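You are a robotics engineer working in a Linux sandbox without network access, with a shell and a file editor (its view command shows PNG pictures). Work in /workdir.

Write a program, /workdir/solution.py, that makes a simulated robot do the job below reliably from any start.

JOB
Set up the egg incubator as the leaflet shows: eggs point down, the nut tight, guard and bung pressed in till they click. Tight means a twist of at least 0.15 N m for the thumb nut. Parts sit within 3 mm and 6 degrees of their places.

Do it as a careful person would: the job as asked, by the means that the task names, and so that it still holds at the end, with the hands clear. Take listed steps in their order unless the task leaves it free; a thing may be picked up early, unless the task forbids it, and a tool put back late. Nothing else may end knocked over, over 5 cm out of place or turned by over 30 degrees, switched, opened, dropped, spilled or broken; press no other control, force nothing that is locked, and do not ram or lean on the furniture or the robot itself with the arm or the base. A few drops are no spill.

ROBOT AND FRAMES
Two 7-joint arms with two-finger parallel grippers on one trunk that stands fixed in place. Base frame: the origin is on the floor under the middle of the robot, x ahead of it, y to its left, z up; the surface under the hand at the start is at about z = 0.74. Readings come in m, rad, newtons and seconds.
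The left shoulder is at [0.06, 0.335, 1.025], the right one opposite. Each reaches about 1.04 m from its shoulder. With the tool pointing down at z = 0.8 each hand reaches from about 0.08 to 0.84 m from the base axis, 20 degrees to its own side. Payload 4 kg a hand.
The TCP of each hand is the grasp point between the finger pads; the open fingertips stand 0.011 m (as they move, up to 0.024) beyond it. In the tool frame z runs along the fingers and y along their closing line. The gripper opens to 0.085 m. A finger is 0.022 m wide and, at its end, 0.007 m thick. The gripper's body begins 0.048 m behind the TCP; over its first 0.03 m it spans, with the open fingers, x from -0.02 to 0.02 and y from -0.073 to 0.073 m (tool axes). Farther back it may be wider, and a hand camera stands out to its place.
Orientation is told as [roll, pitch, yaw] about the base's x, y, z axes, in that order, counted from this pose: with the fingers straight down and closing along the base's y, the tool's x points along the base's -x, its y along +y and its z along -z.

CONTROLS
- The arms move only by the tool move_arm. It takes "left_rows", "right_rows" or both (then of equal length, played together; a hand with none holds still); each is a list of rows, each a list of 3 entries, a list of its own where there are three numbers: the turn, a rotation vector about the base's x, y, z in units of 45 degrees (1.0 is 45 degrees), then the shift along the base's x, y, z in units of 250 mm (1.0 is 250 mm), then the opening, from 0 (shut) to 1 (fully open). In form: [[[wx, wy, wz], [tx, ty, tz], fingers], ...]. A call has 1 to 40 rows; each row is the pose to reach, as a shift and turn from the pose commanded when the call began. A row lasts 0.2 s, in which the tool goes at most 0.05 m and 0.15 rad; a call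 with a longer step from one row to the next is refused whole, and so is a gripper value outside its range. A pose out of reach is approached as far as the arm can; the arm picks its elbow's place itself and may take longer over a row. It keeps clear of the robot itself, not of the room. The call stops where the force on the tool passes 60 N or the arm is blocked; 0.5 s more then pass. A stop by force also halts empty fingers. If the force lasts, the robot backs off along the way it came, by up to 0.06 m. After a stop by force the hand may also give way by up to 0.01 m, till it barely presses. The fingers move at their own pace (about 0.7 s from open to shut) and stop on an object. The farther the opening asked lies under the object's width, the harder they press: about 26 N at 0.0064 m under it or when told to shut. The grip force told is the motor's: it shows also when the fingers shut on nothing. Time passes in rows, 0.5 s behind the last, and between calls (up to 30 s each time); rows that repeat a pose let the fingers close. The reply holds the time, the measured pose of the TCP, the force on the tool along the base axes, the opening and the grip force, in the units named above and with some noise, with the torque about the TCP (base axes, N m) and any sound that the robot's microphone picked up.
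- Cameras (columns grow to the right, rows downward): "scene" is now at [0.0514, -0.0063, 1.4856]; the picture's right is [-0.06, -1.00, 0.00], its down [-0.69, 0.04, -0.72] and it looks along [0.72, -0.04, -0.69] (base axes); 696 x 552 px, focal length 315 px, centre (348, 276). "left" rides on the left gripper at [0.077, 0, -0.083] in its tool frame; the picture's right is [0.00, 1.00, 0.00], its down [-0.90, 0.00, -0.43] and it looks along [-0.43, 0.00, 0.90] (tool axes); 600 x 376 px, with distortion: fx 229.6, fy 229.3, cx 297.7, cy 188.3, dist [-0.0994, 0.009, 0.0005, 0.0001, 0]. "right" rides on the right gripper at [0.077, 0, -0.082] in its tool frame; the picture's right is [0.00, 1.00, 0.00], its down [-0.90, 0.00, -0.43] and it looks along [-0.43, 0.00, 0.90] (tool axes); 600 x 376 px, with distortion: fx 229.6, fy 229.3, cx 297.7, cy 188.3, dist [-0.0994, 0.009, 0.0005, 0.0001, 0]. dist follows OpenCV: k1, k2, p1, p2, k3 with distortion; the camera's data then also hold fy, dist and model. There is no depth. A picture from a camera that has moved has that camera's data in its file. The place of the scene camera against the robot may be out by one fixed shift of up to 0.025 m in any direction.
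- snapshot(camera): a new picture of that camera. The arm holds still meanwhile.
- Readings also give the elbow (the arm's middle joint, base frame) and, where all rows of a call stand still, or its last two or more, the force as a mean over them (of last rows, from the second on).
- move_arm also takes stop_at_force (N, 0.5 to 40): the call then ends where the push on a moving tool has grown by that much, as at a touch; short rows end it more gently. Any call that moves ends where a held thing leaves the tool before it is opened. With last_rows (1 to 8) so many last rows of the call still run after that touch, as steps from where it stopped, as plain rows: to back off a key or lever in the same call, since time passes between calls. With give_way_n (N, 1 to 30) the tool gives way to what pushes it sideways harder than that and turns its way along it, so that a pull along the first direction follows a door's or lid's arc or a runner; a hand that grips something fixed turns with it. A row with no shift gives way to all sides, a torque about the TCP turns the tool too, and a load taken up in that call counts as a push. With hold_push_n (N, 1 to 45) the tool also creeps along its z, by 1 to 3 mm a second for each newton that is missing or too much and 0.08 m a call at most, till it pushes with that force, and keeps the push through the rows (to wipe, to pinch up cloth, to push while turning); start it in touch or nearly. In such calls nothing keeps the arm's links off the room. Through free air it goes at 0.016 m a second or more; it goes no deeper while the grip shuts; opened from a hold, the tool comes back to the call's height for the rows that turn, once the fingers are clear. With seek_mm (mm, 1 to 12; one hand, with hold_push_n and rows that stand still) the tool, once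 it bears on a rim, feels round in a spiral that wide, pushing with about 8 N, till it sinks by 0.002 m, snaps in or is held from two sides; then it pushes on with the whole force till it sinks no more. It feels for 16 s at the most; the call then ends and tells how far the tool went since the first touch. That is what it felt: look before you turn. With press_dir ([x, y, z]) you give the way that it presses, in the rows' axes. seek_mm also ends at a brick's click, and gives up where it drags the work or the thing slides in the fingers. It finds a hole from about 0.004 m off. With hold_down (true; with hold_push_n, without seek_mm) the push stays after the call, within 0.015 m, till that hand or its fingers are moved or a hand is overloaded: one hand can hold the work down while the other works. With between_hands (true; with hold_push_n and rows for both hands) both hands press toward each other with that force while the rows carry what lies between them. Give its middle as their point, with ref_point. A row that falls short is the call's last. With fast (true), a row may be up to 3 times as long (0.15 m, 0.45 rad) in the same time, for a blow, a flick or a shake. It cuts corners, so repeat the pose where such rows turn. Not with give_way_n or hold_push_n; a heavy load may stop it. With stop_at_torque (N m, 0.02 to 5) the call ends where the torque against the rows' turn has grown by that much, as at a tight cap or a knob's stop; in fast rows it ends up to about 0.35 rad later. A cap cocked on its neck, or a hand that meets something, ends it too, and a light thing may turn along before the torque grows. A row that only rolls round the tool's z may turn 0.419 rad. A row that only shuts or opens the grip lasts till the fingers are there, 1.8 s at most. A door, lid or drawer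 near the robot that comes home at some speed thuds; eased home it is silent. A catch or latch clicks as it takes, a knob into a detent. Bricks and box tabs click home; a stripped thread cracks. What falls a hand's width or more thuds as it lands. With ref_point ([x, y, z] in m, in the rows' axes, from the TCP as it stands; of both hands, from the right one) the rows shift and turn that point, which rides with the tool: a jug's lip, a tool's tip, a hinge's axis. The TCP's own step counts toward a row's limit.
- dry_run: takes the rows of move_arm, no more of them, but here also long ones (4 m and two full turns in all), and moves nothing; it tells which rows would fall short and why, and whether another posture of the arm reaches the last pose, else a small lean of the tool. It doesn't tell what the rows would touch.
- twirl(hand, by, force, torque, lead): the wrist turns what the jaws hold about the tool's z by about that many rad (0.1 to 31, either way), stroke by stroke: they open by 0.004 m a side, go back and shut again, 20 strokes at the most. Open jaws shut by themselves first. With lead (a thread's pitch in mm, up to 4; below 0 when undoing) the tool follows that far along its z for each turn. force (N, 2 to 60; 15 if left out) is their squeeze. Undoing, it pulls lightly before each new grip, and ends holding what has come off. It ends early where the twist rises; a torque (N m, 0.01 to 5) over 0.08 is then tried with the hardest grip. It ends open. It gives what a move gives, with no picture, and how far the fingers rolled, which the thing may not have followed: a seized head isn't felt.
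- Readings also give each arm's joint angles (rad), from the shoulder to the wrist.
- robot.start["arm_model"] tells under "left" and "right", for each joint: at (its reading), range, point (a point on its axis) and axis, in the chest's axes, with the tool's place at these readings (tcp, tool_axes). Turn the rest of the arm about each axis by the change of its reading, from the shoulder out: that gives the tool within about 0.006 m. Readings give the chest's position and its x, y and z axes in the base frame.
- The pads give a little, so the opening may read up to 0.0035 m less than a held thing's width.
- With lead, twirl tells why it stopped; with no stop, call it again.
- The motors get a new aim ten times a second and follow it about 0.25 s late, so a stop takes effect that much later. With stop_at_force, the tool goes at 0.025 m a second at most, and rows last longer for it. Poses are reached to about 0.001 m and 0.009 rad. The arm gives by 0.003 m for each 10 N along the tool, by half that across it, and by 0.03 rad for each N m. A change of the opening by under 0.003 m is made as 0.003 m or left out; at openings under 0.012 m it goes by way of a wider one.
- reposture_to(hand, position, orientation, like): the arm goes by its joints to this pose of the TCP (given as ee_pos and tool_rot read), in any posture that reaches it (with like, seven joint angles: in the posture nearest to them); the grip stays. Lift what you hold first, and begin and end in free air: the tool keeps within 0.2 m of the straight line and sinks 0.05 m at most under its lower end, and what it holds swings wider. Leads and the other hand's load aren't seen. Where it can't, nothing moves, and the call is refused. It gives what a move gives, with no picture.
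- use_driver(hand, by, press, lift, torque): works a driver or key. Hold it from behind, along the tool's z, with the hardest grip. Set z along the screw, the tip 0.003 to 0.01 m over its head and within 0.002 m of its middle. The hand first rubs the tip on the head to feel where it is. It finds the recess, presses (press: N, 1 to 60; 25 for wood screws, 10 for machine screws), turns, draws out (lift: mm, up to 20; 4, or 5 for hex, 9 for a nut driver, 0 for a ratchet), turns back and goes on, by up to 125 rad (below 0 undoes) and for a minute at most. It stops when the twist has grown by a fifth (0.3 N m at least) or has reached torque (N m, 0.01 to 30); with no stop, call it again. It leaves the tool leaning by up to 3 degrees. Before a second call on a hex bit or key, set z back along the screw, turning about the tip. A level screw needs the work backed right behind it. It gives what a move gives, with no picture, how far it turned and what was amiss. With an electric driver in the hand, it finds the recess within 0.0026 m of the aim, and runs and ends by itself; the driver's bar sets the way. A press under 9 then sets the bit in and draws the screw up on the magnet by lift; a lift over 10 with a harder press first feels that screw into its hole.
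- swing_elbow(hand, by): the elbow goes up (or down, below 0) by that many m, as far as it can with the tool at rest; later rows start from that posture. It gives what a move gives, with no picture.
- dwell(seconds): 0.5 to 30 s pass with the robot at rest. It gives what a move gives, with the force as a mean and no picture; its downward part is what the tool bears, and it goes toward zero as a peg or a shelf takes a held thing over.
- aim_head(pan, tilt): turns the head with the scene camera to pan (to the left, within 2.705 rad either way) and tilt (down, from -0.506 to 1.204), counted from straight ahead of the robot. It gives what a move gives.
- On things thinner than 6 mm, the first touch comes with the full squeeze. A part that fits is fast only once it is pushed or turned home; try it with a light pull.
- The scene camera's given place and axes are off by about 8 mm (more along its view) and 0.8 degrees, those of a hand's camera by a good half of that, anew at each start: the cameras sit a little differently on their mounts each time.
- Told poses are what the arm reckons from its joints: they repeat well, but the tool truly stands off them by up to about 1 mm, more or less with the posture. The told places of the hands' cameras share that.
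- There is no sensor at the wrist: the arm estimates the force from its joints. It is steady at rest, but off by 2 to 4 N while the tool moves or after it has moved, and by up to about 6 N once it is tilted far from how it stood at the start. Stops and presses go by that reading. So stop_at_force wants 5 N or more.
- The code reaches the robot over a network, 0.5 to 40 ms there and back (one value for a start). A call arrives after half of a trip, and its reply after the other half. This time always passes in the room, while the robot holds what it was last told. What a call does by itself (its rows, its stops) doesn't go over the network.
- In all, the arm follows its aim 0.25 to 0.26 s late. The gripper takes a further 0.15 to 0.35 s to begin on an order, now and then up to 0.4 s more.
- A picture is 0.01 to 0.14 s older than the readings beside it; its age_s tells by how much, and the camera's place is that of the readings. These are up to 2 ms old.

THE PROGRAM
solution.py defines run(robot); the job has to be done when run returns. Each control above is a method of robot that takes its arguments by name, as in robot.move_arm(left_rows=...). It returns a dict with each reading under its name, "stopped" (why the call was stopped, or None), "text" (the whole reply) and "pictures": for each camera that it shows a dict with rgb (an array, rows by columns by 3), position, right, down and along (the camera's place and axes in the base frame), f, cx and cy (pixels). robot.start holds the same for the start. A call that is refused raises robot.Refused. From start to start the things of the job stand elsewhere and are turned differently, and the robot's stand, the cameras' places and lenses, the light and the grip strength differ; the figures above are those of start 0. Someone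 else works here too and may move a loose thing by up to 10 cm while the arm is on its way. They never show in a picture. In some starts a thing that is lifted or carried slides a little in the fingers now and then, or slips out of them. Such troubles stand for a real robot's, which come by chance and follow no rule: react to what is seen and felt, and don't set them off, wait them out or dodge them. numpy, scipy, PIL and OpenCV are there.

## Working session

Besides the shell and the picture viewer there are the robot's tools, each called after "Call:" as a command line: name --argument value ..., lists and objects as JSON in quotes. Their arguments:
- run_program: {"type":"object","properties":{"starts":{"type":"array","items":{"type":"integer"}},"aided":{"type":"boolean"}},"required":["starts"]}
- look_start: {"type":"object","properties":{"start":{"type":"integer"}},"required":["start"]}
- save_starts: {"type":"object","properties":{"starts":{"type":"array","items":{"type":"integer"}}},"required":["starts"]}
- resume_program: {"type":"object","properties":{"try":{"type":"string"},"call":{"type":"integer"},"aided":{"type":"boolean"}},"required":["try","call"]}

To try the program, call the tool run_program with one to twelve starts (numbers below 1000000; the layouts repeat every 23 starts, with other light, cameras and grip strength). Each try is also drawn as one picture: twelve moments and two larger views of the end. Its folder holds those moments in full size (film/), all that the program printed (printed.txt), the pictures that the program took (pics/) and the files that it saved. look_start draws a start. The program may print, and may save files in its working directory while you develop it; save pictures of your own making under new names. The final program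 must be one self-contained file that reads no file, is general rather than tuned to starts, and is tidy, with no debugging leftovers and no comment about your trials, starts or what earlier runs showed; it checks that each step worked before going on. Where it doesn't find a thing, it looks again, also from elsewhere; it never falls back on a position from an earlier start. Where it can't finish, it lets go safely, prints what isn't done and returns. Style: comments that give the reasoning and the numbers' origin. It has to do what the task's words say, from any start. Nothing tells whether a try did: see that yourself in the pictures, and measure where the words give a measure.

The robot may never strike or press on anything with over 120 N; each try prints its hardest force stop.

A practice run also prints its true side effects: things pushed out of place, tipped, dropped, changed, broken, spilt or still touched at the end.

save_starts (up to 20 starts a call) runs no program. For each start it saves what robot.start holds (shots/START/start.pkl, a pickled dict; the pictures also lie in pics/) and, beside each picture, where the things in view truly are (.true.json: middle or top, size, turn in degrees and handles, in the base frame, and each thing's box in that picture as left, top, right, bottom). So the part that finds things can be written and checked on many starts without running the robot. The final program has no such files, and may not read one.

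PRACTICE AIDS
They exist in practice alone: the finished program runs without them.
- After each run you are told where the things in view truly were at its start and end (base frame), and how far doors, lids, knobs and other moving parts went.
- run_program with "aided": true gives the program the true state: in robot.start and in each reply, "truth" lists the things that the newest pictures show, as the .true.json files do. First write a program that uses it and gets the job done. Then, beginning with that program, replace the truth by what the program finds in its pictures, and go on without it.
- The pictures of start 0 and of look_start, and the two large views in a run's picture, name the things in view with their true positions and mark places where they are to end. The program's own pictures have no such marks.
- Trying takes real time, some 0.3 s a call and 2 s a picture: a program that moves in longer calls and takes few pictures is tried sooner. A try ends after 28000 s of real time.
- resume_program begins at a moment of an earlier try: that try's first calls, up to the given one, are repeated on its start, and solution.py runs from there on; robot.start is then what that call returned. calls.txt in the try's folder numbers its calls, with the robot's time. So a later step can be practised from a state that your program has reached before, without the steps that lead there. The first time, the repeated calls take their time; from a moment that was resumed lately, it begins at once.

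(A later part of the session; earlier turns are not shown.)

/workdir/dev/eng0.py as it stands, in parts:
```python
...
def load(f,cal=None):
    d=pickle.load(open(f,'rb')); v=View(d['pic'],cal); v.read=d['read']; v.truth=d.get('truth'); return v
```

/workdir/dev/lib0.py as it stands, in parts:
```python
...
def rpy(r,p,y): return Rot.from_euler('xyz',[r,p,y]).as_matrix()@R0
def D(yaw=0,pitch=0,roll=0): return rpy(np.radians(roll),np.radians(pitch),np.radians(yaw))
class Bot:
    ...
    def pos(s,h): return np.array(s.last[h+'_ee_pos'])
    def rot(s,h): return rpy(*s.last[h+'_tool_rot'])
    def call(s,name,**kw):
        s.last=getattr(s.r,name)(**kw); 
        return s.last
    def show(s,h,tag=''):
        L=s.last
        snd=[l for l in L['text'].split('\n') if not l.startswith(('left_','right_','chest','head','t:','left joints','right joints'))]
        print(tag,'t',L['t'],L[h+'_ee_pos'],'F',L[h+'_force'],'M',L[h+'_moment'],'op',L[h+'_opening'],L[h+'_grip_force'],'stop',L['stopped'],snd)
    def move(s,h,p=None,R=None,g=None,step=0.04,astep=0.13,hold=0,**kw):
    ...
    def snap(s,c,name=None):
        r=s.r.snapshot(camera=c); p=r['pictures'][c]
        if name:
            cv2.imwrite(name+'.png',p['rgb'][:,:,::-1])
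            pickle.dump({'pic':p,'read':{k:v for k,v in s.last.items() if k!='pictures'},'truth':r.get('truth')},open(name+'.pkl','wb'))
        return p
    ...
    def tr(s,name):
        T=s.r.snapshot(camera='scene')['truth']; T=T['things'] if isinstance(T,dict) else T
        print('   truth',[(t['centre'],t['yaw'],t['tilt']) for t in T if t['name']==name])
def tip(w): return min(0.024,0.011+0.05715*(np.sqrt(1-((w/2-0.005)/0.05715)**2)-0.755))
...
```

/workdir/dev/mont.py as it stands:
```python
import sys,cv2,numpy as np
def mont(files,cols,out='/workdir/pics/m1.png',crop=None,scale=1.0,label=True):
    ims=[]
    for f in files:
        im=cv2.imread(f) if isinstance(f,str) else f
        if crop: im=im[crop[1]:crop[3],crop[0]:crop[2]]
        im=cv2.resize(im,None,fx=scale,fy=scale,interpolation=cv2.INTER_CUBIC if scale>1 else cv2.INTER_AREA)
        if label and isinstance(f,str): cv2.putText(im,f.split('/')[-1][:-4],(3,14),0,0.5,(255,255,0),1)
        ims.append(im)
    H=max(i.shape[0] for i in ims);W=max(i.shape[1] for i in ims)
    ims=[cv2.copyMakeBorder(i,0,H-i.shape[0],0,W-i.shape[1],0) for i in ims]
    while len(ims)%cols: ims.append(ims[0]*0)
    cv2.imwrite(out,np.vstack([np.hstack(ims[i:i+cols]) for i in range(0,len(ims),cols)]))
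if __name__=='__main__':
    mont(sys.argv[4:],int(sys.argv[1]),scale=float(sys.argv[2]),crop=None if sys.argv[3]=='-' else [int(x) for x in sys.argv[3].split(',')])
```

Call:
run_program --starts '[0]' --aided true

```text
start 0: the program ran to its end; ended at 275 s after 99 calls; force stops 0; side effects: none; picture: runs/006_start0/film.png
truly, at the start (base frame, m): incubator base middle [0.599, 0.043, 0.772], turned -93.0 degrees; water pot middle [0.422, -0.021, 0.758], turned 25.0 degrees; egg plate middle [0.542, -0.242, 0.757], turned -89.0 degrees; hatching egg middle [0.701, -0.398, 0.768], turned -89.0 degrees; hatching egg middle [0.821, -0.303, 0.768], turned 86.0 degrees; hatching egg middle [0.801, -0.389, 0.768], turned 161.0 degrees; hatching egg middle [0.74, -0.462, 0.768], turned -101.0 degrees; hatching egg middle [0.438, -0.183, 0.768], turned -172.0 degrees; hatching egg middle [0.571, -0.445, 0.768], turned 156.0 degrees; incubator cover middle [0.698, 0.398, 0.784], turned 168.0 degrees; thermometer middle [0.517, -0.535, 0.755], turned -11.0 degrees; pot guard middle [0.448, -0.101, 0.752], turned 0.0 degrees; thumb nut middle [0.74, -0.105, 0.751], turned -82.0 degrees; filler bung middle [0.666, 0.259, 0.75], turned -178.0 degrees; egg stand middle [0.71, -0.275, 0.755], turned -90.0 degrees; thermometer block middle [0.64, -0.425, 0.755], turned -90.0 degrees
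truly, at the end (base frame, m): incubator base middle [0.599, 0.043, 0.772], turned -93.0 degrees; water pot middle [0.605, 0.143, 0.78], turned -49.0 degrees; egg plate middle [0.598, 0.014, 0.799], turned -93.0 degrees; hatching egg middle [0.701, -0.398, 0.768], turned -89.0 degrees; hatching egg middle [0.821, -0.303, 0.768], turned 86.0 degrees; hatching egg middle [0.801, -0.389, 0.768], turned 161.0 degrees; hatching egg middle [0.74, -0.462, 0.768], turned -101.0 degrees; hatching egg middle [0.567, 0.015, 0.798], turned -136.0 degrees; hatching egg middle [0.571, -0.445, 0.768], turned 156.0 degrees; incubator cover middle [0.698, 0.398, 0.784], turned 168.0 degrees; thermometer middle [0.517, -0.535, 0.755], turned -11.0 degrees; pot guard middle [0.605, 0.143, 0.804], turned 1.0 degrees; thumb nut middle [0.596, -0.018, 0.799], turned 29.0 degrees; filler bung middle [0.666, 0.259, 0.75], turned -178.0 degrees; egg stand middle [0.71, -0.275, 0.755], turned -90.0 degrees; leaflet middle [0.948, 0.038, 0.873], turned -87.0 degrees
 ["stopped in row 17 (right hand): the force on the tool changed by as much as was asked; the commanded pose now lies on the row's line, as far along as the tool got"]
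   truth [([0.598, 0.013, 0.799], -93.0, 0)]
nut down t 86.3 [0.7416, -0.1049, 0.7732] F [-0.1, -0.3, 2.4] M [0.03, -0.21, -0.04] op 0.042 0.1 stop None []
nut grip t 88.1 [0.7416, -0.1049, 0.7732] F [-0.1, -0.3, 2.5] M [0.04, -0.2, -0.03] op 0.0256 19.9 stop None []
nut up t 90.5 [0.7395, -0.1061, 0.8928] F [0.4, 0.8, 3.0] M [-0.06, -0.22, -0.09] op 0.0256 19.9 stop None []
nut over t 94.8 [0.5971, -0.018, 0.8482] F [-2.5, -0.4, 1.4] M [0.03, -0.61, -0.04] op 0.0256 19.8 stop None []
nut put, want z 0.8330 t 97.3 [0.5984, -0.0172, 0.8283] F [-1.0, 0.1, 1.5] M [0.03, -0.16, -0.1] op 0.0256 20.1 stop None []
   truth [([0.597, -0.017, 0.807], -81.0, 0)]
twirl t 145.8 [0.5963, -0.0176, 0.8247] F [-0.7, -0.1, 2.6] M [0.12, -0.05, -0.04] op 0.0392 0.2 stop None ['fingers rolled: 12.008', 'strokes: 5']
   truth [([0.596, -0.018, 0.803], -43.0, 0)]
twirl t 195.8 [0.5966, -0.018, 0.8234] F [-0.8, 0.8, 1.5] M [-0.2, -0.3, 0.11] op 0.0384 0.0 stop None ['fingers rolled: 12.008', 'strokes: 5']
   truth [([0.596, -0.018, 0.801], -3.0, 0)]
twirl t 254.2 [0.597, -0.0169, 0.8222] F [-1.0, -1.7, 1.8] M [-0.04, -0.12, -0.16] op 0.0364 0.1 stop None ['fingers rolled: 12.008', 'strokes: 5']
   truth [([0.596, -0.018, 0.799], 29.0, 0)]
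egg down t 261.9 [0.4389, -0.1834, 0.7847] F [-0.2, -0.2, 2.3] M [0.03, -0.2, 0.14] op 0.0592 0.1 stop None []
egg grip t 263.5 [0.4389, -0.1834, 0.7849] F [-0.2, -0.3, 2.4] M [0.03, -0.2, 0.14] op 0.0428 16.9 stop None []
egg up t 265.2 [0.4401, -0.1825, 0.9048] F [0.3, 0.5, 1.6] M [-0.2, -0.06, -0.3] op 0.0428 17.8 stop None []
egg over t 269.6 [0.5529, -0.0037, 0.8718] F [-1.5, -0.5, -0.1] M [0.09, -0.27, 0.02] op 0.0428 17.5 stop None ['right hand out of reach, approached as far as the arm can: row 1 (row 1: joint 7 at its end (1 is at the shoulder); short by 0.02 m and 0.0 rad)']
egg put, want z 0.8141 t 272.5 [0.5545, 0.0018, 0.8538] F [0.4, -0.1, 0.4] M [-0.02, -0.05, 0.04] op 0.0428 17.2 stop None ['right hand out of reach, approached as far as the arm can: row 11 (row 11: joint 7 at its end (1 is at the shoulder); short by 0.004 m and 0.017 rad)']
   truth [([0.701, -0.398, 0.768], -89.0, 0), ([0.821, -0.303, 0.768], 86.0, 0), ([0.801, -0.389, 0.768], 161.0, 0), ([0.74, -0.462, 0.768], -101.0, 0), ([0.567, 0.015, 0.798], -136.0, 16), ([0.571, -0.445, 0.768], 156.0, 0)]
```

```bash
cd /workdir; d=runs/006_start0; head -30 $d/printed.txt | sed 's/; the commanded pose now.*got//' | cut -c1-260; grep -n twirl $d/calls.txt; python3 dev/mont.py 4 1.3 130,60,470,330 $d/{pot_up,pot_over,guard_up,guard_over,plate_up,plate_over,nut_up,nut_over,nut_tw,egg_up,egg_after,guard_after}.png
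```

```text
table t 9.7 [0.4203, -0.3198, 0.7639] F [-2.3, -0.6, 1.8] M [0.07, -0.49, 0.05] op 0.0 21.3 stop stopped in row 20 (right hand): the force on the tool changed by as much as was asked"]
pot down t 15.9 [0.4238, -0.0206, 0.7762] F [-1.1, -1.0, 1.3] M [0.22, -0.17, -0.04] op 0.0624 0.1 stop None []
pot grip t 17.5 [0.4238, -0.0206, 0.7763] F [-1.1, -1.2, 1.3] M [0.25, -0.17, -0.04] op 0.0444 17.8 stop None []
pot up t 19.2 [0.4237, -0.021, 0.8963] F [0.5, -1.6, 2.5] M [0.1, -0.08, -0.09] op 0.0444 17.7 stop None []
pot over t 24.4 [0.6059, 0.1434, 0.8203] F [-0.3, 0.2, 2.5] M [-0.11, -0.32, -0.21] op 0.0444 18.3 stop None []
pot put, want z 0.7996 t 27.5 [0.6055, 0.1428, 0.8048] F [-0.2, 0.5, 3.3] M [-0.19, -0.24, -0.05] op 0.0444 17.8 stop stopped in row 13 (right hand): the force on the tool changed by as much as was asked"]
   truth [([0.604, 0.143, 0.78], -49.0, 0)]
guard down t 36.9 [0.4491, -0.1011, 0.7753] F [-0.5, -1.1, 1.2] M [0.05, -0.31, -0.14] op 0.03 0.1 stop None []
guard grip t 38.2 [0.4492, -0.1011, 0.7756] F [-0.2, -0.9, 1.5] M [0.01, -0.27, -0.16] op 0.016 18.6 stop None []
guard up t 40.1 [0.4498, -0.1007, 0.8962] F [-1.0, 0.1, 0.2] M [0.05, -0.16, -0.31] op 0.016 18.5 stop None []
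guard over t 45.4 [0.6048, 0.1435, 0.8496] F [-0.2, 0.5, 3.0] M [-0.15, -0.04, -0.05] op 0.016 18.4 stop None []
guard put, want z 0.8295 t 48.6 [0.6057, 0.1435, 0.8287] F [-2.6, -1.4, 6.2] M [-0.01, -0.27, -0.07] op 0.016 18.3 stop None []
guard more t 51.0 [0.6059, 0.1439, 0.8283] F [-5.4, -3.8, 15.4] M [-0.09, -0.23, -0.05] op 0.016 18.4 stop None []
   truth [([0.605, 0.143, 0.806], 0.0, 0)]
guard press t 59.1 [0.6066, 0.1433, 0.8413] F [-2.3, -1.5, 3.9] M [0.14, -0.14, -0.08] op 0.0 21.5 stop stopped in row 15 (right hand): the force on the tool changed by as much as was asked"]
   truth [([0.605, 0.143, 0.804], 1.0, 0)]
plate down t 67.3 [0.5427, -0.211, 0.7745] F [-2.0, -0.2, 2.2] M [-0.13, -0.23, -0.06] op 0.032 0.1 stop None []
plate grip t 68.7 [0.5427, -0.211, 0.7746] F [-2.0, -0.3, 2.6] M [-0.15, -0.28, -0.07] op 0.016 21.5 stop None []
plate up t 70.4 [0.5426, -0.211, 0.8938] F [-1.6, 0.3, 0.3] M [-0.04, -0.49, -0.01] op 0.016 21.7 stop None []
plate over t 74.7 [0.6004, 0.0453, 0.8438] F [-0.9, 0.3, 1.2] M [0.04, -0.27, -0.03] op 0.016 21.4 stop None []
plate put, want z 0.8140 t 79.0 [0.6012, 0.0445, 0.8166] F [-1.3, -0.2, 2.1] M [-0.04, -0.4, 0.03] op 0.016 22.2 stop stopped in row 17 (right hand): the force on the tool changed by as much as was asked"]
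   truth [([0.598, 0.013, 0.799], -93.0, 0)]
nut down t 86.3 [0.7416, -0.1049, 0.7732] F [-0.1, -0.3, 2.4] M [0.03, -0.21, -0.04] op 0.042 0.1 stop None []
nut grip t 88.1 [0.7416, -0.1049, 0.7732] F [-0.1, -0.3, 2.5] M [0.04, -0.2, -0.03] op 0.0256 19.9 stop None []
nut up t 90.5 [0.7395, -0.1061, 0.8928] F [0.4, 0.8, 3.0] M [-0.06, -0.22, -0.09] op 0.0256 19.9 stop None []
nut over t 94.8 [0.5971, -0.018, 0.8482] F [-2.5, -0.4, 1.4] M [0.03, -0.61, -0.04] op 0.0256 19.8 stop None []
nut put, want z 0.8330 t 97.3 [0.5984, -0.0172, 0.8283] F [-1.0, 0.1, 1.5] M [0.03, -0.16, -0.1] op 0.0256 20.1 stop None []
   truth [([0.597, -0.017, 0.807], -81.0, 0)]
twirl t 145.8 [0.5963, -0.0176, 0.8247] F [-0.7, -0.1, 2.6] M [0.12, -0.05, -0.04] op 0.0392 0.2 stop None ['fingers rolled: 12.008', 'strokes: 5']
   truth [([0.596, -0.018, 0.803], -43.0, 0)]
75:75 145.8 s twirl
77:77 195.8 s twirl
79:79 254.2 s twirl
```

View /workdir/pics/m1.png

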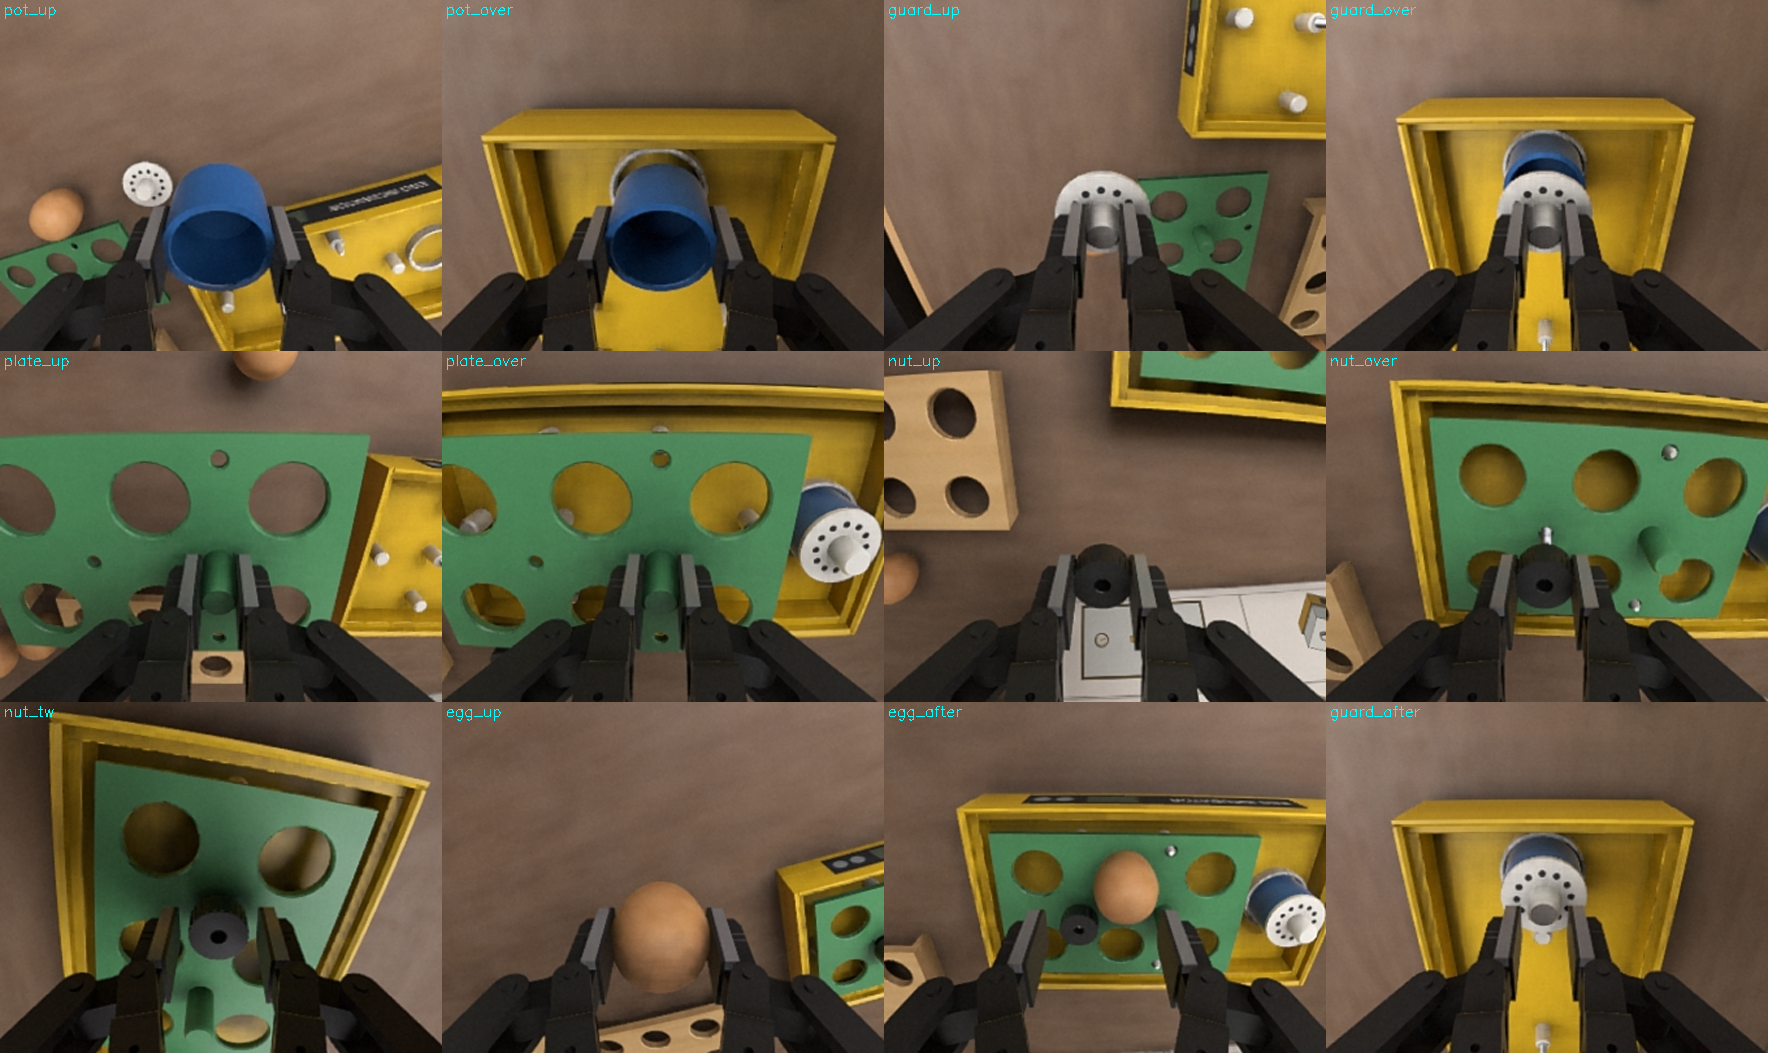

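```bash
cd /workdir; d=runs/006_start0; grep "guard press" $d/printed.txt; sed -n '28,46p;70,81p' $d/calls.txt | tr '\n' ';'; python3 - <<'E'
import pickle,glob,numpy as np
for n in ['pot_pre','pot_over','guard_over','plate_over','nut_pre','nut_over','nut_tw','egg_pre','egg_over']:
    r=pickle.load(open(f'/workdir/runs/006_start0/{n}.pkl','rb'))['read']; print(n,r['right_ee_pos'],r['right_tool_rot'],r['right_joint angles'],r['right_elbow'],r.get("right joints allow a turn about the tool's z of"))
E
cat dev/lib0.py > solution.py; cat >> solution.py <<'E'
def run(robot):
    b=Bot(robot); h='right'
    for i in range(3):
        b.call('twirl',hand=h,by=12,lead=1.0,torque=0.2); b.show(h,'twirl'); b.tr('thumb nut'); b.tr('egg plate'); b.tr('incubator base')
        print(list(b.last.keys())[20:])
        if b.last['fingers rolled']<11: break
    b.snap(h,'nut_tw')
    b.move(h,b.pos(h)+Z*0.1,g=0.5)
    # repeatability of small and large moves
    p=b.pos(h)
    for d in [(0,0,-.02),(0,0,-.02),(0,0,-.005),(0.001,0,0),(0,0.001,0),(-0.001,0,0),(0,-0.0005,0),(0,0,-0.003),(0,0,0.03),(0.03,0,0),(0,0,0),(0,0,-0.02),(0,0,-0.005)]:
        rows=[[[0,0,0],list(np.array(d)*k/3/0.25),0.5] for k in(1,2,3)]
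        b.call('move_arm',right_rows=rows); p=p+d; print(d,np.round((b.pos(h)-p)*1e3,1),b.last['right_tool_rot'],b.last['right_force'])
    for by in (0.05,0.1,-0.2):
        b.call('swing_elbow',hand=h,by=by); b.show(h,'swing'); print(b.last['right_joint angles'],b.last['right_elbow'])
    b.call('reposture_to',hand=h,position=[0.45,-0.25,0.92],orientation=[0,0,-2.0],like=[-0.3,0.5,-0.6,1.6,0.3,1.2,0.5]); b.show(h,'rep'); print(b.last['right_joint angles'],b.last['right_elbow'],b.last['right_tool_rot'])
    print(robot.dry_run(right_rows=[[[0,0,0],[2,0,0],0.5]]))
E
```

```text
guard press t 59.1 [0.6066, 0.1433, 0.8413] F [-2.3, -1.5, 3.9] M [0.14, -0.14, -0.08] op 0.0 21.5 stop stopped in row 15 (right hand): the force on the tool changed by as much as was asked; the commanded pose now lies on the row's line, as far along as the tool got ['heard: snap', "stopped in row 15 (right hand): the force on the tool changed by as much as was asked; the commanded pose now lies on the row's line, as far along as the tool got"]
28 40.1 s move_arm;29 40.1 s snapshot;30 43.0 s move_arm;31 44.3 s move_arm;32 45.4 s move_arm;33 45.4 s snapshot;34 48.6 s move_arm;35 51.0 s move_arm;36 53.2 s move_arm;37 54.1 s move_arm;38 54.1 s snapshot;39 54.1 s snapshot;40 55.5 s move_arm;41 59.1 s move_arm;42 61.1 s move_arm;43 61.1 s snapshot;44 64.7 s move_arm;45 66.0 s move_arm;46 66.0 s snapshot;70 93.6 s move_arm;71 94.8 s move_arm;72 94.8 s snapshot;73 97.3 s move_arm;74 97.3 s snapshot;75 145.8 s twirl;76 145.8 s snapshot;77 195.8 s twirl;78 195.8 s snapshot;79 254.2 s twirl;80 254.2 s snapshot;81 254.3 s snapshot;pot_pre [0.4231, -0.0216, 0.8166] [0.005, 0.004, -0.356] [0.265, 0.798, -0.705, 1.703, 0.637, 0.88, 1.545] [0.3488, -0.2582, 1.3219] [6.109, -1.92]
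pot_over [0.6059, 0.1434, 0.8203] [-0.002, 0.004, -1.616] [0.679, 1.339, -0.326, 0.232, 0.312, 1.583, 0.771] [0.3819, -0.0768, 1.124] [3.84, -2.269]
guard_over [0.6048, 0.1435, 0.8496] [-0.003, 0.0, -1.621] [0.71, 1.374, -0.145, 0.04, 0.14, 1.731, 0.805] [0.376, -0.065, 1.1079] [3.84, -2.094]
plate_over [0.6004, 0.0453, 0.8438] [0.003, 0.002, -0.047] [0.48, 1.045, -0.356, 0.845, 0.314, 1.292, 2.342] [0.3851, -0.168, 1.2379] [5.934, -0.873]
nut_pre [0.7433, -0.1049, 0.8136] [-0.002, 0.006, 0.004] [0.279, 1.332, -0.333, 0.269, 0.323, 1.56, 2.779] [0.454, -0.2231, 1.1262] [5.934, -0.175]
nut_over [0.5971, -0.018, 0.8482] [-0.001, 0.001, 0.002] [0.375, 0.946, -0.347, 1.052, 0.302, 1.192, 2.443] [0.378, -0.211, 1.273] [6.109, -0.873]
nut_tw [0.597, -0.0169, 0.8222] [0.016, 0.014, 1.693] [0.686, 0.97, 0.361, 1.07, -0.314, 1.173, -1.792] [0.333, -0.114, 1.2611] None
egg_pre [0.4384, -0.1834, 0.8243] [0.002, 0.002, -0.353] [1.138, 0.888, 1.265, 1.984, -0.993, 1.086, -2.904] [0.2072, -0.0341, 1.285] [0.349, -6.283]
egg_over [0.5529, -0.0037, 0.8718] [0.005, -0.005, -0.061] [1.107, 1.447, 1.929, 1.23, -1.576, 1.944, -3.058] [0.2601, 0.0379, 1.0712] [0.0, -6.109]
```

Call:
resume_program --try "runs/006_start0" --call 79 --aided true

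```text
start 0: the program ran to its end; ended at 313 s after 24 calls; force stops 0; side effects: none; picture: runs/007_start0/film.png
truly, at the start (base frame, m): incubator base middle [0.599, 0.043, 0.772], turned -93.0 degrees; water pot middle [0.422, -0.021, 0.758], turned 25.0 degrees; egg plate middle [0.542, -0.242, 0.757], turned -89.0 degrees; hatching egg middle [0.701, -0.398, 0.768], turned -89.0 degrees; hatching egg middle [0.821, -0.303, 0.768], turned 86.0 degrees; hatching egg middle [0.801, -0.389, 0.768], turned 161.0 degrees; hatching egg middle [0.74, -0.462, 0.768], turned -101.0 degrees; hatching egg middle [0.438, -0.183, 0.768], turned -172.0 degrees; hatching egg middle [0.571, -0.445, 0.768], turned 156.0 degrees; incubator cover middle [0.698, 0.398, 0.784], turned 168.0 degrees; thermometer middle [0.517, -0.535, 0.755], turned -11.0 degrees; pot guard middle [0.448, -0.101, 0.752], turned 0.0 degrees; thumb nut middle [0.74, -0.105, 0.751], turned -82.0 degrees; filler bung middle [0.666, 0.259, 0.75], turned -178.0 degrees; egg stand middle [0.71, -0.275, 0.755], turned -90.0 degrees; thermometer block middle [0.64, -0.425, 0.755], turned -90.0 degrees
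truly, at the end (base frame, m): incubator base middle [0.599, 0.043, 0.772], turned -93.0 degrees; water pot middle [0.605, 0.143, 0.78], turned -49.0 degrees; egg plate middle [0.598, 0.013, 0.799], turned -93.0 degrees; hatching egg middle [0.701, -0.398, 0.768], turned -89.0 degrees; hatching egg middle [0.821, -0.303, 0.768], turned 86.0 degrees; hatching egg middle [0.801, -0.389, 0.768], turned 161.0 degrees; hatching egg middle [0.74, -0.462, 0.768], turned -101.0 degrees; hatching egg middle [0.438, -0.183, 0.768], turned -172.0 degrees; hatching egg middle [0.571, -0.445, 0.768], turned 156.0 degrees; incubator cover middle [0.698, 0.398, 0.784], turned 168.0 degrees; thermometer middle [0.517, -0.535, 0.755], turned -11.0 degrees; pot guard middle [0.605, 0.143, 0.804], turned 1.0 degrees; thumb nut middle [0.596, -0.018, 0.799], turned -133.0 degrees; filler bung middle [0.666, 0.259, 0.75], turned -178.0 degrees; egg stand middle [0.71, -0.275, 0.755], turned -90.0 degrees; thermometer block middle [0.64, -0.425, 0.755], turned -90.0 degrees
d fall short: row 1 (row 1: joint 4 at its end (1 is at the shoulder); short by 0.188 m and 0.0 rad; no clear posture reaches the last pose from here)', 'right hand would fall short': 'row 1 (row 1: joint 4 at its end (1 is at the shoulder); short by 0.188 m and 0.0 rad; no clear posture reaches the last pose from here)', 'truth': [{'name': 'incubator base', 'centre': [0.599, 0.043, 0.772], 'size': [0.28, 0.16, 0.064], 'yaw': -93.0, 'tilt': 0, 'foot_top_z': [0.74, 0.804]}, {'name': 'water pot', 'centre': [0.605, 0.143, 0.78], 'size': [0.046, 0.046, 0.036], 'yaw': -49.0, 'tilt': 0, 'foot_top_z': [0.762, 0.798]}, {'name': 'egg plate', 'centre': [0.598, 0.013, 0.799], 'size': [0.186, 0.124, 0.034], 'yaw': -93.0, 'tilt': 0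, 'foot_top_z': [0.782, 0.816]}, {'name': 'hatching egg', 'centre': [0.701, -0.398, 0.768], 'size': [0.043, 0.043, 0.055], 'yaw': -89.0, 'tilt': 0, 'foot_top_z': [0.74, 0.795]}, {'name': 'hatching egg', 'centre': [0.821, -0.303, 0.768], 'size': [0.043, 0.043, 0.055], 'yaw': 86.0, 'tilt': 0, 'foot_top_z': [0.74, 0.795]}, {'name': 'hatching egg', 'centre': [0.801, -0.389, 0.768], 'size': [0.043, 0.043, 0.055], 'yaw': 161.0, 'tilt': 0, 'foot_top_z': [0.74, 0.795]}, {'name': 'hatching egg', 'centre': [0.74, -0.462, 0.768], 'size': [0.043, 0.043, 0.055], 'yaw': -101.0, 'tilt': 0, 'foot_top_z': [0.74, 0.795]}, {'name': 'hatching egg', 'centre': [0.438, -0.183, 0.768], 'size': [0.043, 0.043, 0.055], 'yaw': -172.0, 'tilt': 0, 'foot_top_z': [0.74, 0.795]}, {'name': 'hatching egg', 'centre': [0.571, -0.445, 0.768], 'size': [0.043, 0.043, 0.055], 'yaw': 156.0, 'tilt': 0, 'foot_top_z': [0.74, 0.795]}, {'name': 'incubator cover', 'centre': [0.698, 0.398, 0.784], 'size': [0.27, 0.15, 0.088], 'yaw': 168.0, 'tilt': 0, 'foot_top_z': [0.74, 0.828]}, {'name': 'pot guard', 'centre': [0.605, 0.143, 0.804], 'size': [0.046, 0.045, 0.025], 'yaw': 1.0, 'tilt': 0, 'foot_top_z': [0.792, 0.817]}, {'name': 'thumb nut', 'centre': [0.596, -0.018, 0.799], 'size': [0.026, 0.026, 0.022], 'yaw': -133.0, 'tilt': 0, 'foot_top_z': [0.788, 0.81]}, {'name': 'filler bung', 'centre': [0.666, 0.259, 0.75], 'size': [0.027, 0.027, 0.02], 'yaw': -178.0, 'tilt': 0, 'foot_top_z': [0.74, 0.76]}, {'name': 'egg stand', 'centre': [0.71, -0.275, 0.755], 'size': [0.186, 0.12, 0.03], 'yaw': -90.0, 'tilt': 0, 'foot_top_z': [0.74, 0.77]}, {'name': 'thermometer block', 'centre': [0.64, -0.425, 0.755], 'size': [0.05, 0.05, 0.03], 'yaw': -90.0, 'tilt': 0, 'foot_top_z': [0.74, 0.77]}], 'pictures': {}}
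```

```bash
cd /workdir; head -n -1 runs/007_start0/printed.txt | cut -c1-420
```

```text
twirl t 281.8 [0.5964, -0.0173, 0.8219] F [-1.3, -0.6, 2.8] M [0.05, -0.29, -0.1] op 0.0364 0.1 stop the twist at the wrist rose to the torque asked for ['fingers rolled: 2.688', 'strokes: 3', 'stopped: the twist at the wrist rose to the torque asked for']
   truth [([0.596, -0.018, 0.799], -133.0, 0)]
   truth [([0.598, 0.013, 0.799], -93.0, 0)]
   truth [([0.599, 0.043, 0.772], -93.0, 0)]
['right_elbow', 'chest position', 'chest axes', 'head pan, tilt', 'fingers rolled', 'strokes', 'truth', 'pictures']
(0, 0, -0.02) [ 0.1 -0.1  1.5] [0.015, -0.014, 2.811] [-0.2, -0.2, 2.3]
(0, 0, -0.02) [-0.1  0.   0.7] [0.015, -0.014, 2.813] [0.1, -0.9, 0.3]
(0, 0, -0.005) [-0.5 -0.3  0.4] [0.017, -0.016, 2.813] [-1.2, -1.0, -0.3]
(0.001, 0, 0) [-0.4 -0.3  1.2] [0.015, -0.014, 2.811] [-0.3, 0.2, 0.4]
(0, 0.001, 0) [-0.3 -0.3  1.1] [0.015, -0.014, 2.813] [0.5, 0.6, 0.4]
(-0.001, 0, 0) [-0.2  0.   1.1] [0.015, -0.014, 2.813] [-0.2, -0.1, 1.1]
(0, -0.0005, 0) [-0.2  0.5  0.9] [0.015, -0.014, 2.813] [-0.2, -0.2, 1.1]
(0, 0, -0.003) [-0.2 -0.1  0.8] [0.017, -0.014, 2.811] [-0.8, 0.0, 1.2]
(0, 0, 0.03) [-0.3  0.3  1.1] [0.015, -0.014, 2.811] [-1.5, 1.3, 0.8]
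(0.03, 0, 0) [-0.1  0.   0.9] [0.017, -0.016, 2.811] [-0.4, -0.7, 1.5]
(0, 0, 0) [-0.3  0.1  0.9] [0.015, -0.014, 2.811] [-0.7, -0.5, 1.6]
(0, 0, -0.02) [-0.2  0.1  0.6] [0.017, -0.014, 2.813] [-1.3, -0.1, 2.5]
(0, 0, -0.005) [-0.4  0.   0.9] [0.017, -0.014, 2.813] [-1.7, -0.4, 1.9]
swing t 299.9 [0.6267, -0.0165, 0.8794] F [-1.7, -0.3, 2.1] M [-0.05, -0.23, -0.13] op 0.0424 0.0 stop None ['right hand out of reach, approached as far as the arm can: row 1']
[0.539, 0.974, 0.103, 0.827, -0.086, 1.365, -0.791] [0.362, -0.1551, 1.2611]
swing t 300.8 [0.6267, -0.0165, 0.8794] F [-1.7, -0.5, 2.0] M [-0.04, -0.24, -0.13] op 0.0424 0.1 stop None ['right hand out of reach, approached as far as the arm can: row 1']
[0.539, 0.974, 0.103, 0.827, -0.086, 1.365, -0.791] [0.362, -0.1551, 1.2611]
swing t 305.2 [0.6266, -0.0168, 0.8789] F [-2.2, 0.4, 0.6] M [-0.05, -0.45, -0.08] op 0.0424 0.1 stop None []
[0.859, 1.47, 2.063, 0.855, -1.817, 2.025, -0.36] [0.345, -0.0219, 1.0621]
rep t 313.4 [0.4504, -0.25, 0.9207] F [-2.6, -0.7, 1.2] M [0.02, -0.68, -0.14] op 0.0424 0.0 stop None []
[-0.269, 0.435, -0.642, 1.845, 0.314, 0.958, 0.628] [0.2259, -0.383, 1.408] [0.003, 0.003, -2.002]
```

```bash
cd /workdir
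cat dev/lib0.py > solution.py; cat >> solution.py <<'E'
SH={'left':np.array([0.06,0.335,1.025]),'right':np.array([0.06,-0.335,1.025])}
def wrap(a): return (a+np.pi)%(2*np.pi)-np.pi
def go(b,h,p,yaw,pitch=0,g=1):
    yaw,pitch=np.radians([yaw,pitch]); p=np.array(p); p0=b.pos(h); R0_=b.rot(h)
    y0=np.arctan2(-R0_[0,1],R0_[1,1]); t0=b.last[h+'_tool_rot'][1]
    az=lambda q: np.arctan2(q[1]-SH[h][1],q[0]-SH[h][0])
    sg=1 if h=='right' else -1
    dy=wrap(yaw-y0); tw=sg*b.last[h+'_joint angles'][6]+dy-(az(p)-az(p0))
    if abs(tw)>np.pi: dy-=np.sign(tw)*2*np.pi
    n=int(max(1,np.ceil(np.linalg.norm(p-p0)/0.045),np.ceil(np.hypot(dy,pitch-t0)/0.13)))
    P=[(p0+(p-p0)*k/n,rpy(0,t0+(pitch-t0)*k/n,y0+dy*k/n)) for k in range(1,n+1)]; P+=[P[-1]]
    for i in range(0,len(P),20):
        p0=b.pos(h); R0_=b.rot(h)
        b.call('move_arm',**{h+'_rows':[[list(Rot.from_matrix(R@R0_.T).as_rotvec()/(np.pi/4)),list((q-p0)/.25),g] for q,R in P[i:i+20]]})
    if 'reach' in b.last['text']: b.show(h,'SHORT %s'%p)
def run(robot):
    b=Bot(robot)
    T={t['name']:t for t in robot.start['truth']}
    c=np.array(T['incubator base']['centre'])
    go(b,'left',[0.30,0.52,1.03],60); 
    for h,sg,poses in(('right',-1,[(0.42,-0.45,0.98,-50,10),(0.64,-0.55,0.96,-60,0),(0.71,-0.33,0.96,-35,-5),(0.64,-0.12,0.98,-15,0),(0.42,-0.13,0.98,-5,10)]),
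                       ('left',1,[(0.45,0.36,0.98,40,10),(0.69,0.33,0.98,35,-5),(0.64,0.10,0.98,15,0),(0.42,0.10,0.98,5,10)])):
        b.call('swing_elbow',hand=h,by=0.1)
        for i,q in enumerate(poses):
            go(b,h,q[:3],*q[3:]); b.snap(h,f's{h[0]}{i}'); print(h,b.last[h+'_joint angles'])
        az=np.arctan2(c[1]-SH[h][1],c[0]-0.06)
        for i,da in enumerate((40,130,220)):
            yaw=np.degrees(az)+sg*da; R=D(yaw); 
            p=np.array([c[0],c[1],0.87])-R[:,0]*0.01
            d=p[:2]-SH[h][:2]; L=np.linalg.norm(d); p[:2]=SH[h][:2]+d*min(1,0.68/L)
            go(b,h,p,yaw); b.snap(h,f'c{h[0]}{i}'); print(h,b.last[h+'_joint angles'])
        go(b,h,b.pos(h)+Z*0.1,yaw)
        go(b,h,[0.30,0.52*sg,1.03],60*sg)
    b.snap('scene','scene')
    if robot.start['left_ee_pos'][0]==0.5281:
        for i,(yaw,g) in enumerate([(90,1),(90,0.55),(180,1),(90,0.2)]):
            go(b,'left',[0.45,0.13,0.95],yaw+90,g=g)
            if i==0:
                go(b,'right',[0.45,-0.25,1.0],90); b.move('right',[0.45,-0.07,1.05],D(90,-65))
            b.snap('right',f'hand{i}')
E
```

```text
(no output)
```

Call:
run_program --starts '[0,8,15,17]' --aided true

```text
start 0: the program ran to its end; ended at 74 s after 49 calls; force stops 0; side effects: none; picture: runs/008_start0/film.png
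truly, at the start (base frame, m): incubator base middle [0.599, 0.043, 0.772], turned -93.0 degrees; water pot middle [0.422, -0.021, 0.758], turned 25.0 degrees; egg plate middle [0.542, -0.242, 0.757], turned -89.0 degrees; hatching egg middle [0.701, -0.398, 0.768], turned -89.0 degrees; hatching egg middle [0.821, -0.303, 0.768], turned 86.0 degrees; hatching egg middle [0.801, -0.389, 0.768], turned 161.0 degrees; hatching egg middle [0.74, -0.462, 0.768], turned -101.0 degrees; hatching egg middle [0.438, -0.183, 0.768], turned -172.0 degrees; hatching egg middle [0.571, -0.445, 0.768], turned 156.0 degrees; incubator cover middle [0.698, 0.398, 0.784], turned 168.0 degrees; thermometer middle [0.517, -0.535, 0.755], turned -11.0 degrees; pot guard middle [0.448, -0.101, 0.752], turned 0.0 degrees; thumb nut middle [0.74, -0.105, 0.751], turned -82.0 degrees; filler bung middle [0.666, 0.259, 0.75], turned -178.0 degrees; egg stand middle [0.71, -0.275, 0.755], turned -90.0 degrees; thermometer block middle [0.64, -0.425, 0.755], turned -90.0 degrees
truly, at the end (base frame, m): incubator base middle [0.599, 0.043, 0.772], turned -93.0 degrees; water pot middle [0.422, -0.021, 0.758], turned 25.0 degrees; egg plate middle [0.542, -0.242, 0.757], turned -89.0 degrees; hatching egg middle [0.701, -0.398, 0.768], turned -89.0 degrees; hatching egg middle [0.74, -0.462, 0.768], turned -101.0 degrees; hatching egg middle [0.438, -0.183, 0.768], turned -172.0 degrees; hatching egg middle [0.571, -0.445, 0.768], turned 156.0 degrees; incubator cover middle [0.698, 0.398, 0.784], turned 168.0 degrees; thermometer middle [0.517, -0.535, 0.755], turned -11.0 degrees; pot guard middle [0.448, -0.101, 0.752], turned 0.0 degrees; thumb nut middle [0.74, -0.105, 0.751],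 turned -82.0 degrees; filler bung middle [0.666, 0.259, 0.75], turned -178.0 degrees; egg stand middle [0.71, -0.275, 0.755], turned -90.0 degrees
right [-0.513, 0.356, -0.164, 1.667, -0.033, 1.278, 2.634]
right [-0.382, 0.833, -0.051, 0.864, 0.04, 1.452, 2.44]
right [-0.031, 0.852, -0.143, 0.836, 0.161, 1.389, 2.452]
right [0.265, 0.813, -0.218, 0.853, 0.166, 1.484, 2.447]
right [0.201, 0.44, -0.344, 1.559, 0.038, 1.307, 2.513]
right [0.511, 1.037, -0.26, 0.757, 0.229, 1.375, 2.367]
right [0.614, 0.962, 0.059, 0.881, -0.047, 1.295, 0.918]
right [0.754, 0.974, 0.382, 0.895, -0.332, 1.323, -0.531]
left [-0.415, 0.398, -0.372, 1.628, 0.038, 1.283, 2.487]
left [-0.096, 0.803, -0.309, 0.895, 0.286, 1.407, 2.372]
left [0.234, 0.864, -0.405, 0.791, 0.304, 1.532, 2.367]
left [0.143, 0.499, -0.543, 1.511, 0.133, 1.323, 2.361]
left [0.311, 0.927, -0.4, 1.031, 0.335, 1.246, 2.278]
left [0.461, 0.85, -0.026, 1.122, 0.021, 1.173, 0.88]
left [0.656, 0.853, 0.33, 1.143, -0.262, 1.185, -0.534]

start 8: the program ran to its end; ended at 64 s after 41 calls; force stops 0; side effects: none; picture: runs/008_start8/film.png
truly, at the start (base frame, m): incubator base middle [0.478, -0.119, 0.772], turned -178.0 degrees; water pot middle [0.705, -0.029, 0.758], turned 35.0 degrees; egg plate middle [0.397, -0.396, 0.757], turned 132.0 degrees; hatching egg middle [0.711, -0.638, 0.76], turned 152.0 degrees; hatching egg middle [0.718, -0.133, 0.768], turned -50.0 degrees; hatching egg middle [0.645, -0.645, 0.768], turned 152.0 degrees; hatching egg middle [0.765, -0.568, 0.759], turned -147.0 degrees; hatching egg middle [0.676, -0.261, 0.768], turned 64.0 degrees; hatching egg middle [0.826, -0.48, 0.768], turned -70.0 degrees; incubator cover middle [0.655, 0.259, 0.784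], turned -35.0 degrees; thermometer middle [0.601, -0.283, 0.755], turned 35.0 degrees; pot guard middle [0.742, 0.043, 0.752], turned 90.0 degrees; thumb nut middle [0.575, 0.029, 0.751], turned -116.0 degrees; filler bung middle [0.783, -0.267, 0.75], turned 39.0 degrees; egg stand middle [0.71, -0.425, 0.755], turned -90.0 degrees; thermometer block middle [0.64, -0.575, 0.755], turned -90.0 degrees
truly, at the end (base frame, m): incubator base middle [0.478, -0.119, 0.772], turned -178.0 degrees; water pot middle [0.705, -0.029, 0.758], turned 35.0 degrees; egg plate middle [0.397, -0.396, 0.757], turned 132.0 degrees; hatching egg middle [0.711, -0.638, 0.76], turned 152.0 degrees; hatching egg middle [0.718, -0.133, 0.768], turned -50.0 degrees; hatching egg middle [0.765, -0.568, 0.759], turned -147.0 degrees; hatching egg middle [0.676, -0.261, 0.768], turned 64.0 degrees; hatching egg middle [0.826, -0.48, 0.768], turned -70.0 degrees; incubator cover middle [0.655, 0.259, 0.784], turned -35.0 degrees; thermometer middle [0.601, -0.283, 0.755], turned 35.0 degrees; pot guard middle [0.742, 0.043, 0.752], turned 90.0 degrees; thumb nut middle [0.575, 0.029, 0.751], turned -116.0 degrees; filler bung middle [0.783, -0.267, 0.75], turned 39.0 degrees; thermometer block middle [0.64, -0.575, 0.755], turned -90.0 degrees
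right [-0.312, 0.347, 0.108, 1.669, -0.12, 1.29, 2.724]
right [-0.298, 0.822, 0.168, 0.888, -0.122, 1.442, 2.529]
right [0.056, 0.845, 0.096, 0.836, -0.024, 1.389, 2.538]
right [0.353, 0.805, 0.01, 0.853, 0.0, 1.482, 2.532]
right [0.365, 0.415, -0.105, 1.564, -0.054, 1.309, 2.609]
right [0.443, 0.586, -0.009, 1.66, 0.003, 0.901, 2.466]
right [0.733, 0.578, 0.426, 1.723, -0.284, 0.908, 1.157]
right [1.002, 0.66, 0.82, 1.744, -0.565, 0.991, -0.185]
left [-0.157, 0.372, -0.007, 1.634, -0.093, 1.288, 2.623]
left [0.035, 0.778, 0.024, 0.906, 0.04, 1.389, 2.506]
left [0.337, 0.831, -0.108, 0.808, 0.08, 1.503, 2.466]
left [0.372, 0.456, -0.188, 1.511, -0.021, 1.325, 2.51]
left [0.73, 0.904, -0.183, 1.03, 0.15, 1.222, 2.377]
left [0.885, 0.853, 0.171, 1.117, -0.14, 1.187, 0.983]
left [1.082, 0.895, 0.562, 1.129, -0.461, 1.239, -0.417]

start 15: the program ran to its end; ended at 53 s after 38 calls; force stops 0; side effects: none; picture: runs/008_start15/film.png
truly, at the start (base frame, m): incubator base middle [0.673, -0.061, 0.772], turned 99.0 degrees; water pot middle [0.662, 0.139, 0.758], turned 165.0 degrees; egg plate middle [0.417, -0.339, 0.757], turned 173.0 degrees; hatching egg middle [0.507, -0.134, 0.768], turned 164.0 degrees; hatching egg middle [0.832, -0.32, 0.768], turned 65.0 degrees; hatching egg middle [0.748, -0.394, 0.78], turned -86.0 degrees; hatching egg middle [0.428, -0.166, 0.768], turned 12.0 degrees; hatching egg middle [0.536, -0.464, 0.768], turned -169.0 degrees; hatching egg middle [0.734, -0.498, 0.768], turned -151.0 degrees; incubator cover middle [0.673, 0.366, 0.784], turned -132.0 degrees; thermometer middle [0.925, -0.371, 0.755], turned 34.0 degrees; pot guard middle [0.509, -0.021, 0.752], turned -36.0 degrees; thumb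 nut middle [0.422, 0.157, 0.751], turned -56.0 degrees; filler bung middle [0.504, 0.133, 0.75], turned 12.0 degrees
truly, at the end (base frame, m): incubator base middle [0.673, -0.061, 0.772], turned 99.0 degrees; water pot middle [0.662, 0.139, 0.758], turned 165.0 degrees; egg plate middle [0.417, -0.339, 0.757], turned 173.0 degrees; hatching egg middle [0.507, -0.134, 0.768], turned 164.0 degrees; hatching egg middle [0.832, -0.32, 0.768], turned 65.0 degrees; hatching egg middle [0.748, -0.394, 0.78], turned -86.0 degrees; hatching egg middle [0.428, -0.166, 0.768], turned 12.0 degrees; hatching egg middle [0.536, -0.464, 0.768], turned -169.0 degrees; hatching egg middle [0.734, -0.498, 0.768], turned -151.0 degrees; incubator cover middle [0.673, 0.366, 0.784], turned -132.0 degrees; thermometer middle [0.925, -0.371, 0.755], turned 34.0 degrees; pot guard middle [0.509, -0.021, 0.752], turned -36.0 degrees; thumb nut middle [0.422, 0.157, 0.751], turned -56.0 degrees; filler bung middle [0.504, 0.133, 0.75], turned 12.0 degrees; thermometer block middle [0.64, -0.475, 0.755], turned -90.0 degrees
right [-0.504, 0.351, -0.148, 1.67, -0.04, 1.274, 2.641]
right [-0.377, 0.831, -0.042, 0.866, 0.035, 1.45, 2.442]
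right [-0.014, 0.853, -0.094, 0.826, 0.124, 1.398, 2.466]
right [0.264, 0.815, -0.215, 0.85, 0.155, 1.485, 2.456]
right [0.215, 0.438, -0.337, 1.56, 0.047, 1.309, 2.508]
right [0.347, 1.068, -0.187, 0.674, 0.159, 1.407, 2.403]
right [0.436, 1.012, 0.113, 0.777, -0.101, 1.36, 0.941]
right [0.553, 1.018, 0.391, 0.801, -0.335, 1.37, -0.548]
left [-0.836, 0.607, -1.11, 1.618, 0.408, 1.358, 2.112]
left [-0.278, 0.913, -0.867, 0.88, 0.716, 1.518, 2.176]
left [0.094, 0.969, -0.939, 0.789, 0.735, 1.627, 2.173]
left [-0.148, 0.717, -1.159, 1.496, 0.496, 1.433, 2.026]
left [0.351, 1.175, -0.864, 0.648, 0.782, 1.52, 2.19]
left [0.391, 1.134, -0.644, 0.642, 0.578, 1.478, 0.682]
left [0.463, 1.087, -0.41, 0.675, 0.368, 1.424, -0.841]

start 17: the program ran to its end; ended at 53 s after 38 calls; force stops 0; side effects: none; picture: runs/008_start17/film.png
truly, at the start (base frame, m): incubator base middle [0.639, 0.009, 0.772], turned 113.0 degrees; water pot middle [0.507, 0.26, 0.758], turned -18.0 degrees; egg plate middle [0.447, -0.276, 0.757], turned -71.0 degrees; hatching egg middle [0.742, -0.398, 0.768], turned -14.0 degrees; hatching egg middle [0.799, -0.314, 0.768], turned -78.0 degrees; hatching egg middle [0.628, -0.507, 0.768], turned -119.0 degrees; hatching egg middle [0.441, -0.061, 0.768], turned 148.0 degrees; hatching egg middle [0.543, -0.441, 0.768], turned -30.0 degrees; hatching egg middle [0.735, -0.465, 0.768], turned 86.0 degrees; incubator cover middle [0.57, 0.443, 0.784], turned -21.0 degrees; thermometer middle [0.6, -0.364, 0.769], turned -98.0 degrees; pot guard middle [0.336, 0.02, 0.752], turned -148.0 degrees; thumb nut middle [0.637, 0.209, 0.751], turned 68.0 degrees; filler bung middle [0.807, 0.236, 0.75], turned 98.0 degrees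; thermometer block middle [0.599, -0.365, 0.755], turned -98.0 degrees; egg stand middle [0.71, -0.275, 0.755], turned -90.0 degrees
truly, at the end (base frame, m): incubator base middle [0.639, 0.009, 0.772], turned 113.0 degrees; water pot middle [0.507, 0.26, 0.758], turned -18.0 degrees; egg plate middle [0.447, -0.276, 0.757], turned -71.0 degrees; hatching egg middle [0.742, -0.398, 0.768], turned -14.0 degrees; hatching egg middle [0.799, -0.314, 0.768], turned -78.0 degrees; hatching egg middle [0.628, -0.507, 0.768], turned -119.0 degrees; hatching egg middle [0.441, -0.061, 0.768], turned 148.0 degrees; hatching egg middle [0.543, -0.441, 0.768], turned -30.0 degrees; hatching egg middle [0.735, -0.465, 0.768], turned 86.0 degrees; incubator cover middle [0.57, 0.443, 0.784], turned -21.0 degrees; thermometer middle [0.6, -0.364, 0.769], turned -98.0 degrees; pot guard middle [0.336, 0.02, 0.752], turned -148.0 degrees; thumb nut middle [0.637, 0.209, 0.751], turned 68.0 degrees; filler bung middle [0.807, 0.236, 0.75], turned 98.0 degrees; thermometer block middle [0.599, -0.365, 0.755], turned -98.0 degrees
right [-0.581, 0.36, -0.26, 1.669, 0.002, 1.272, 2.594]
right [-0.414, 0.831, -0.133, 0.874, 0.101, 1.44, 2.407]
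right [-0.054, 0.866, -0.213, 0.817, 0.22, 1.41, 2.417]
right [0.234, 0.826, -0.29, 0.845, 0.209, 1.492, 2.433]
right [0.159, 0.445, -0.417, 1.56, 0.077, 1.309, 2.473]
right [0.438, 1.089, -0.298, 0.649, 0.267, 1.435, 2.368]
right [0.518, 1.018, 0.007, 0.766, -0.005, 1.358, 0.895]
right [0.634, 1.012, 0.288, 0.792, -0.248, 1.363, -0.59]
left [-0.827, 0.607, -1.108, 1.616, 0.414, 1.361, 2.098]
left [-0.291, 0.92, -0.902, 0.883, 0.742, 1.522, 2.164]
left [0.093, 0.972, -0.951, 0.78, 0.74, 1.634, 2.183]
left [-0.136, 0.716, -1.155, 1.496, 0.504, 1.436, 2.018]
left [0.265, 1.154, -0.866, 0.709, 0.768, 1.492, 2.169]
left [0.284, 1.07, -0.653, 0.808, 0.571, 1.398, 0.644]
left [0.391, 1.014, -0.356, 0.827, 0.309, 1.342, -0.846]
```

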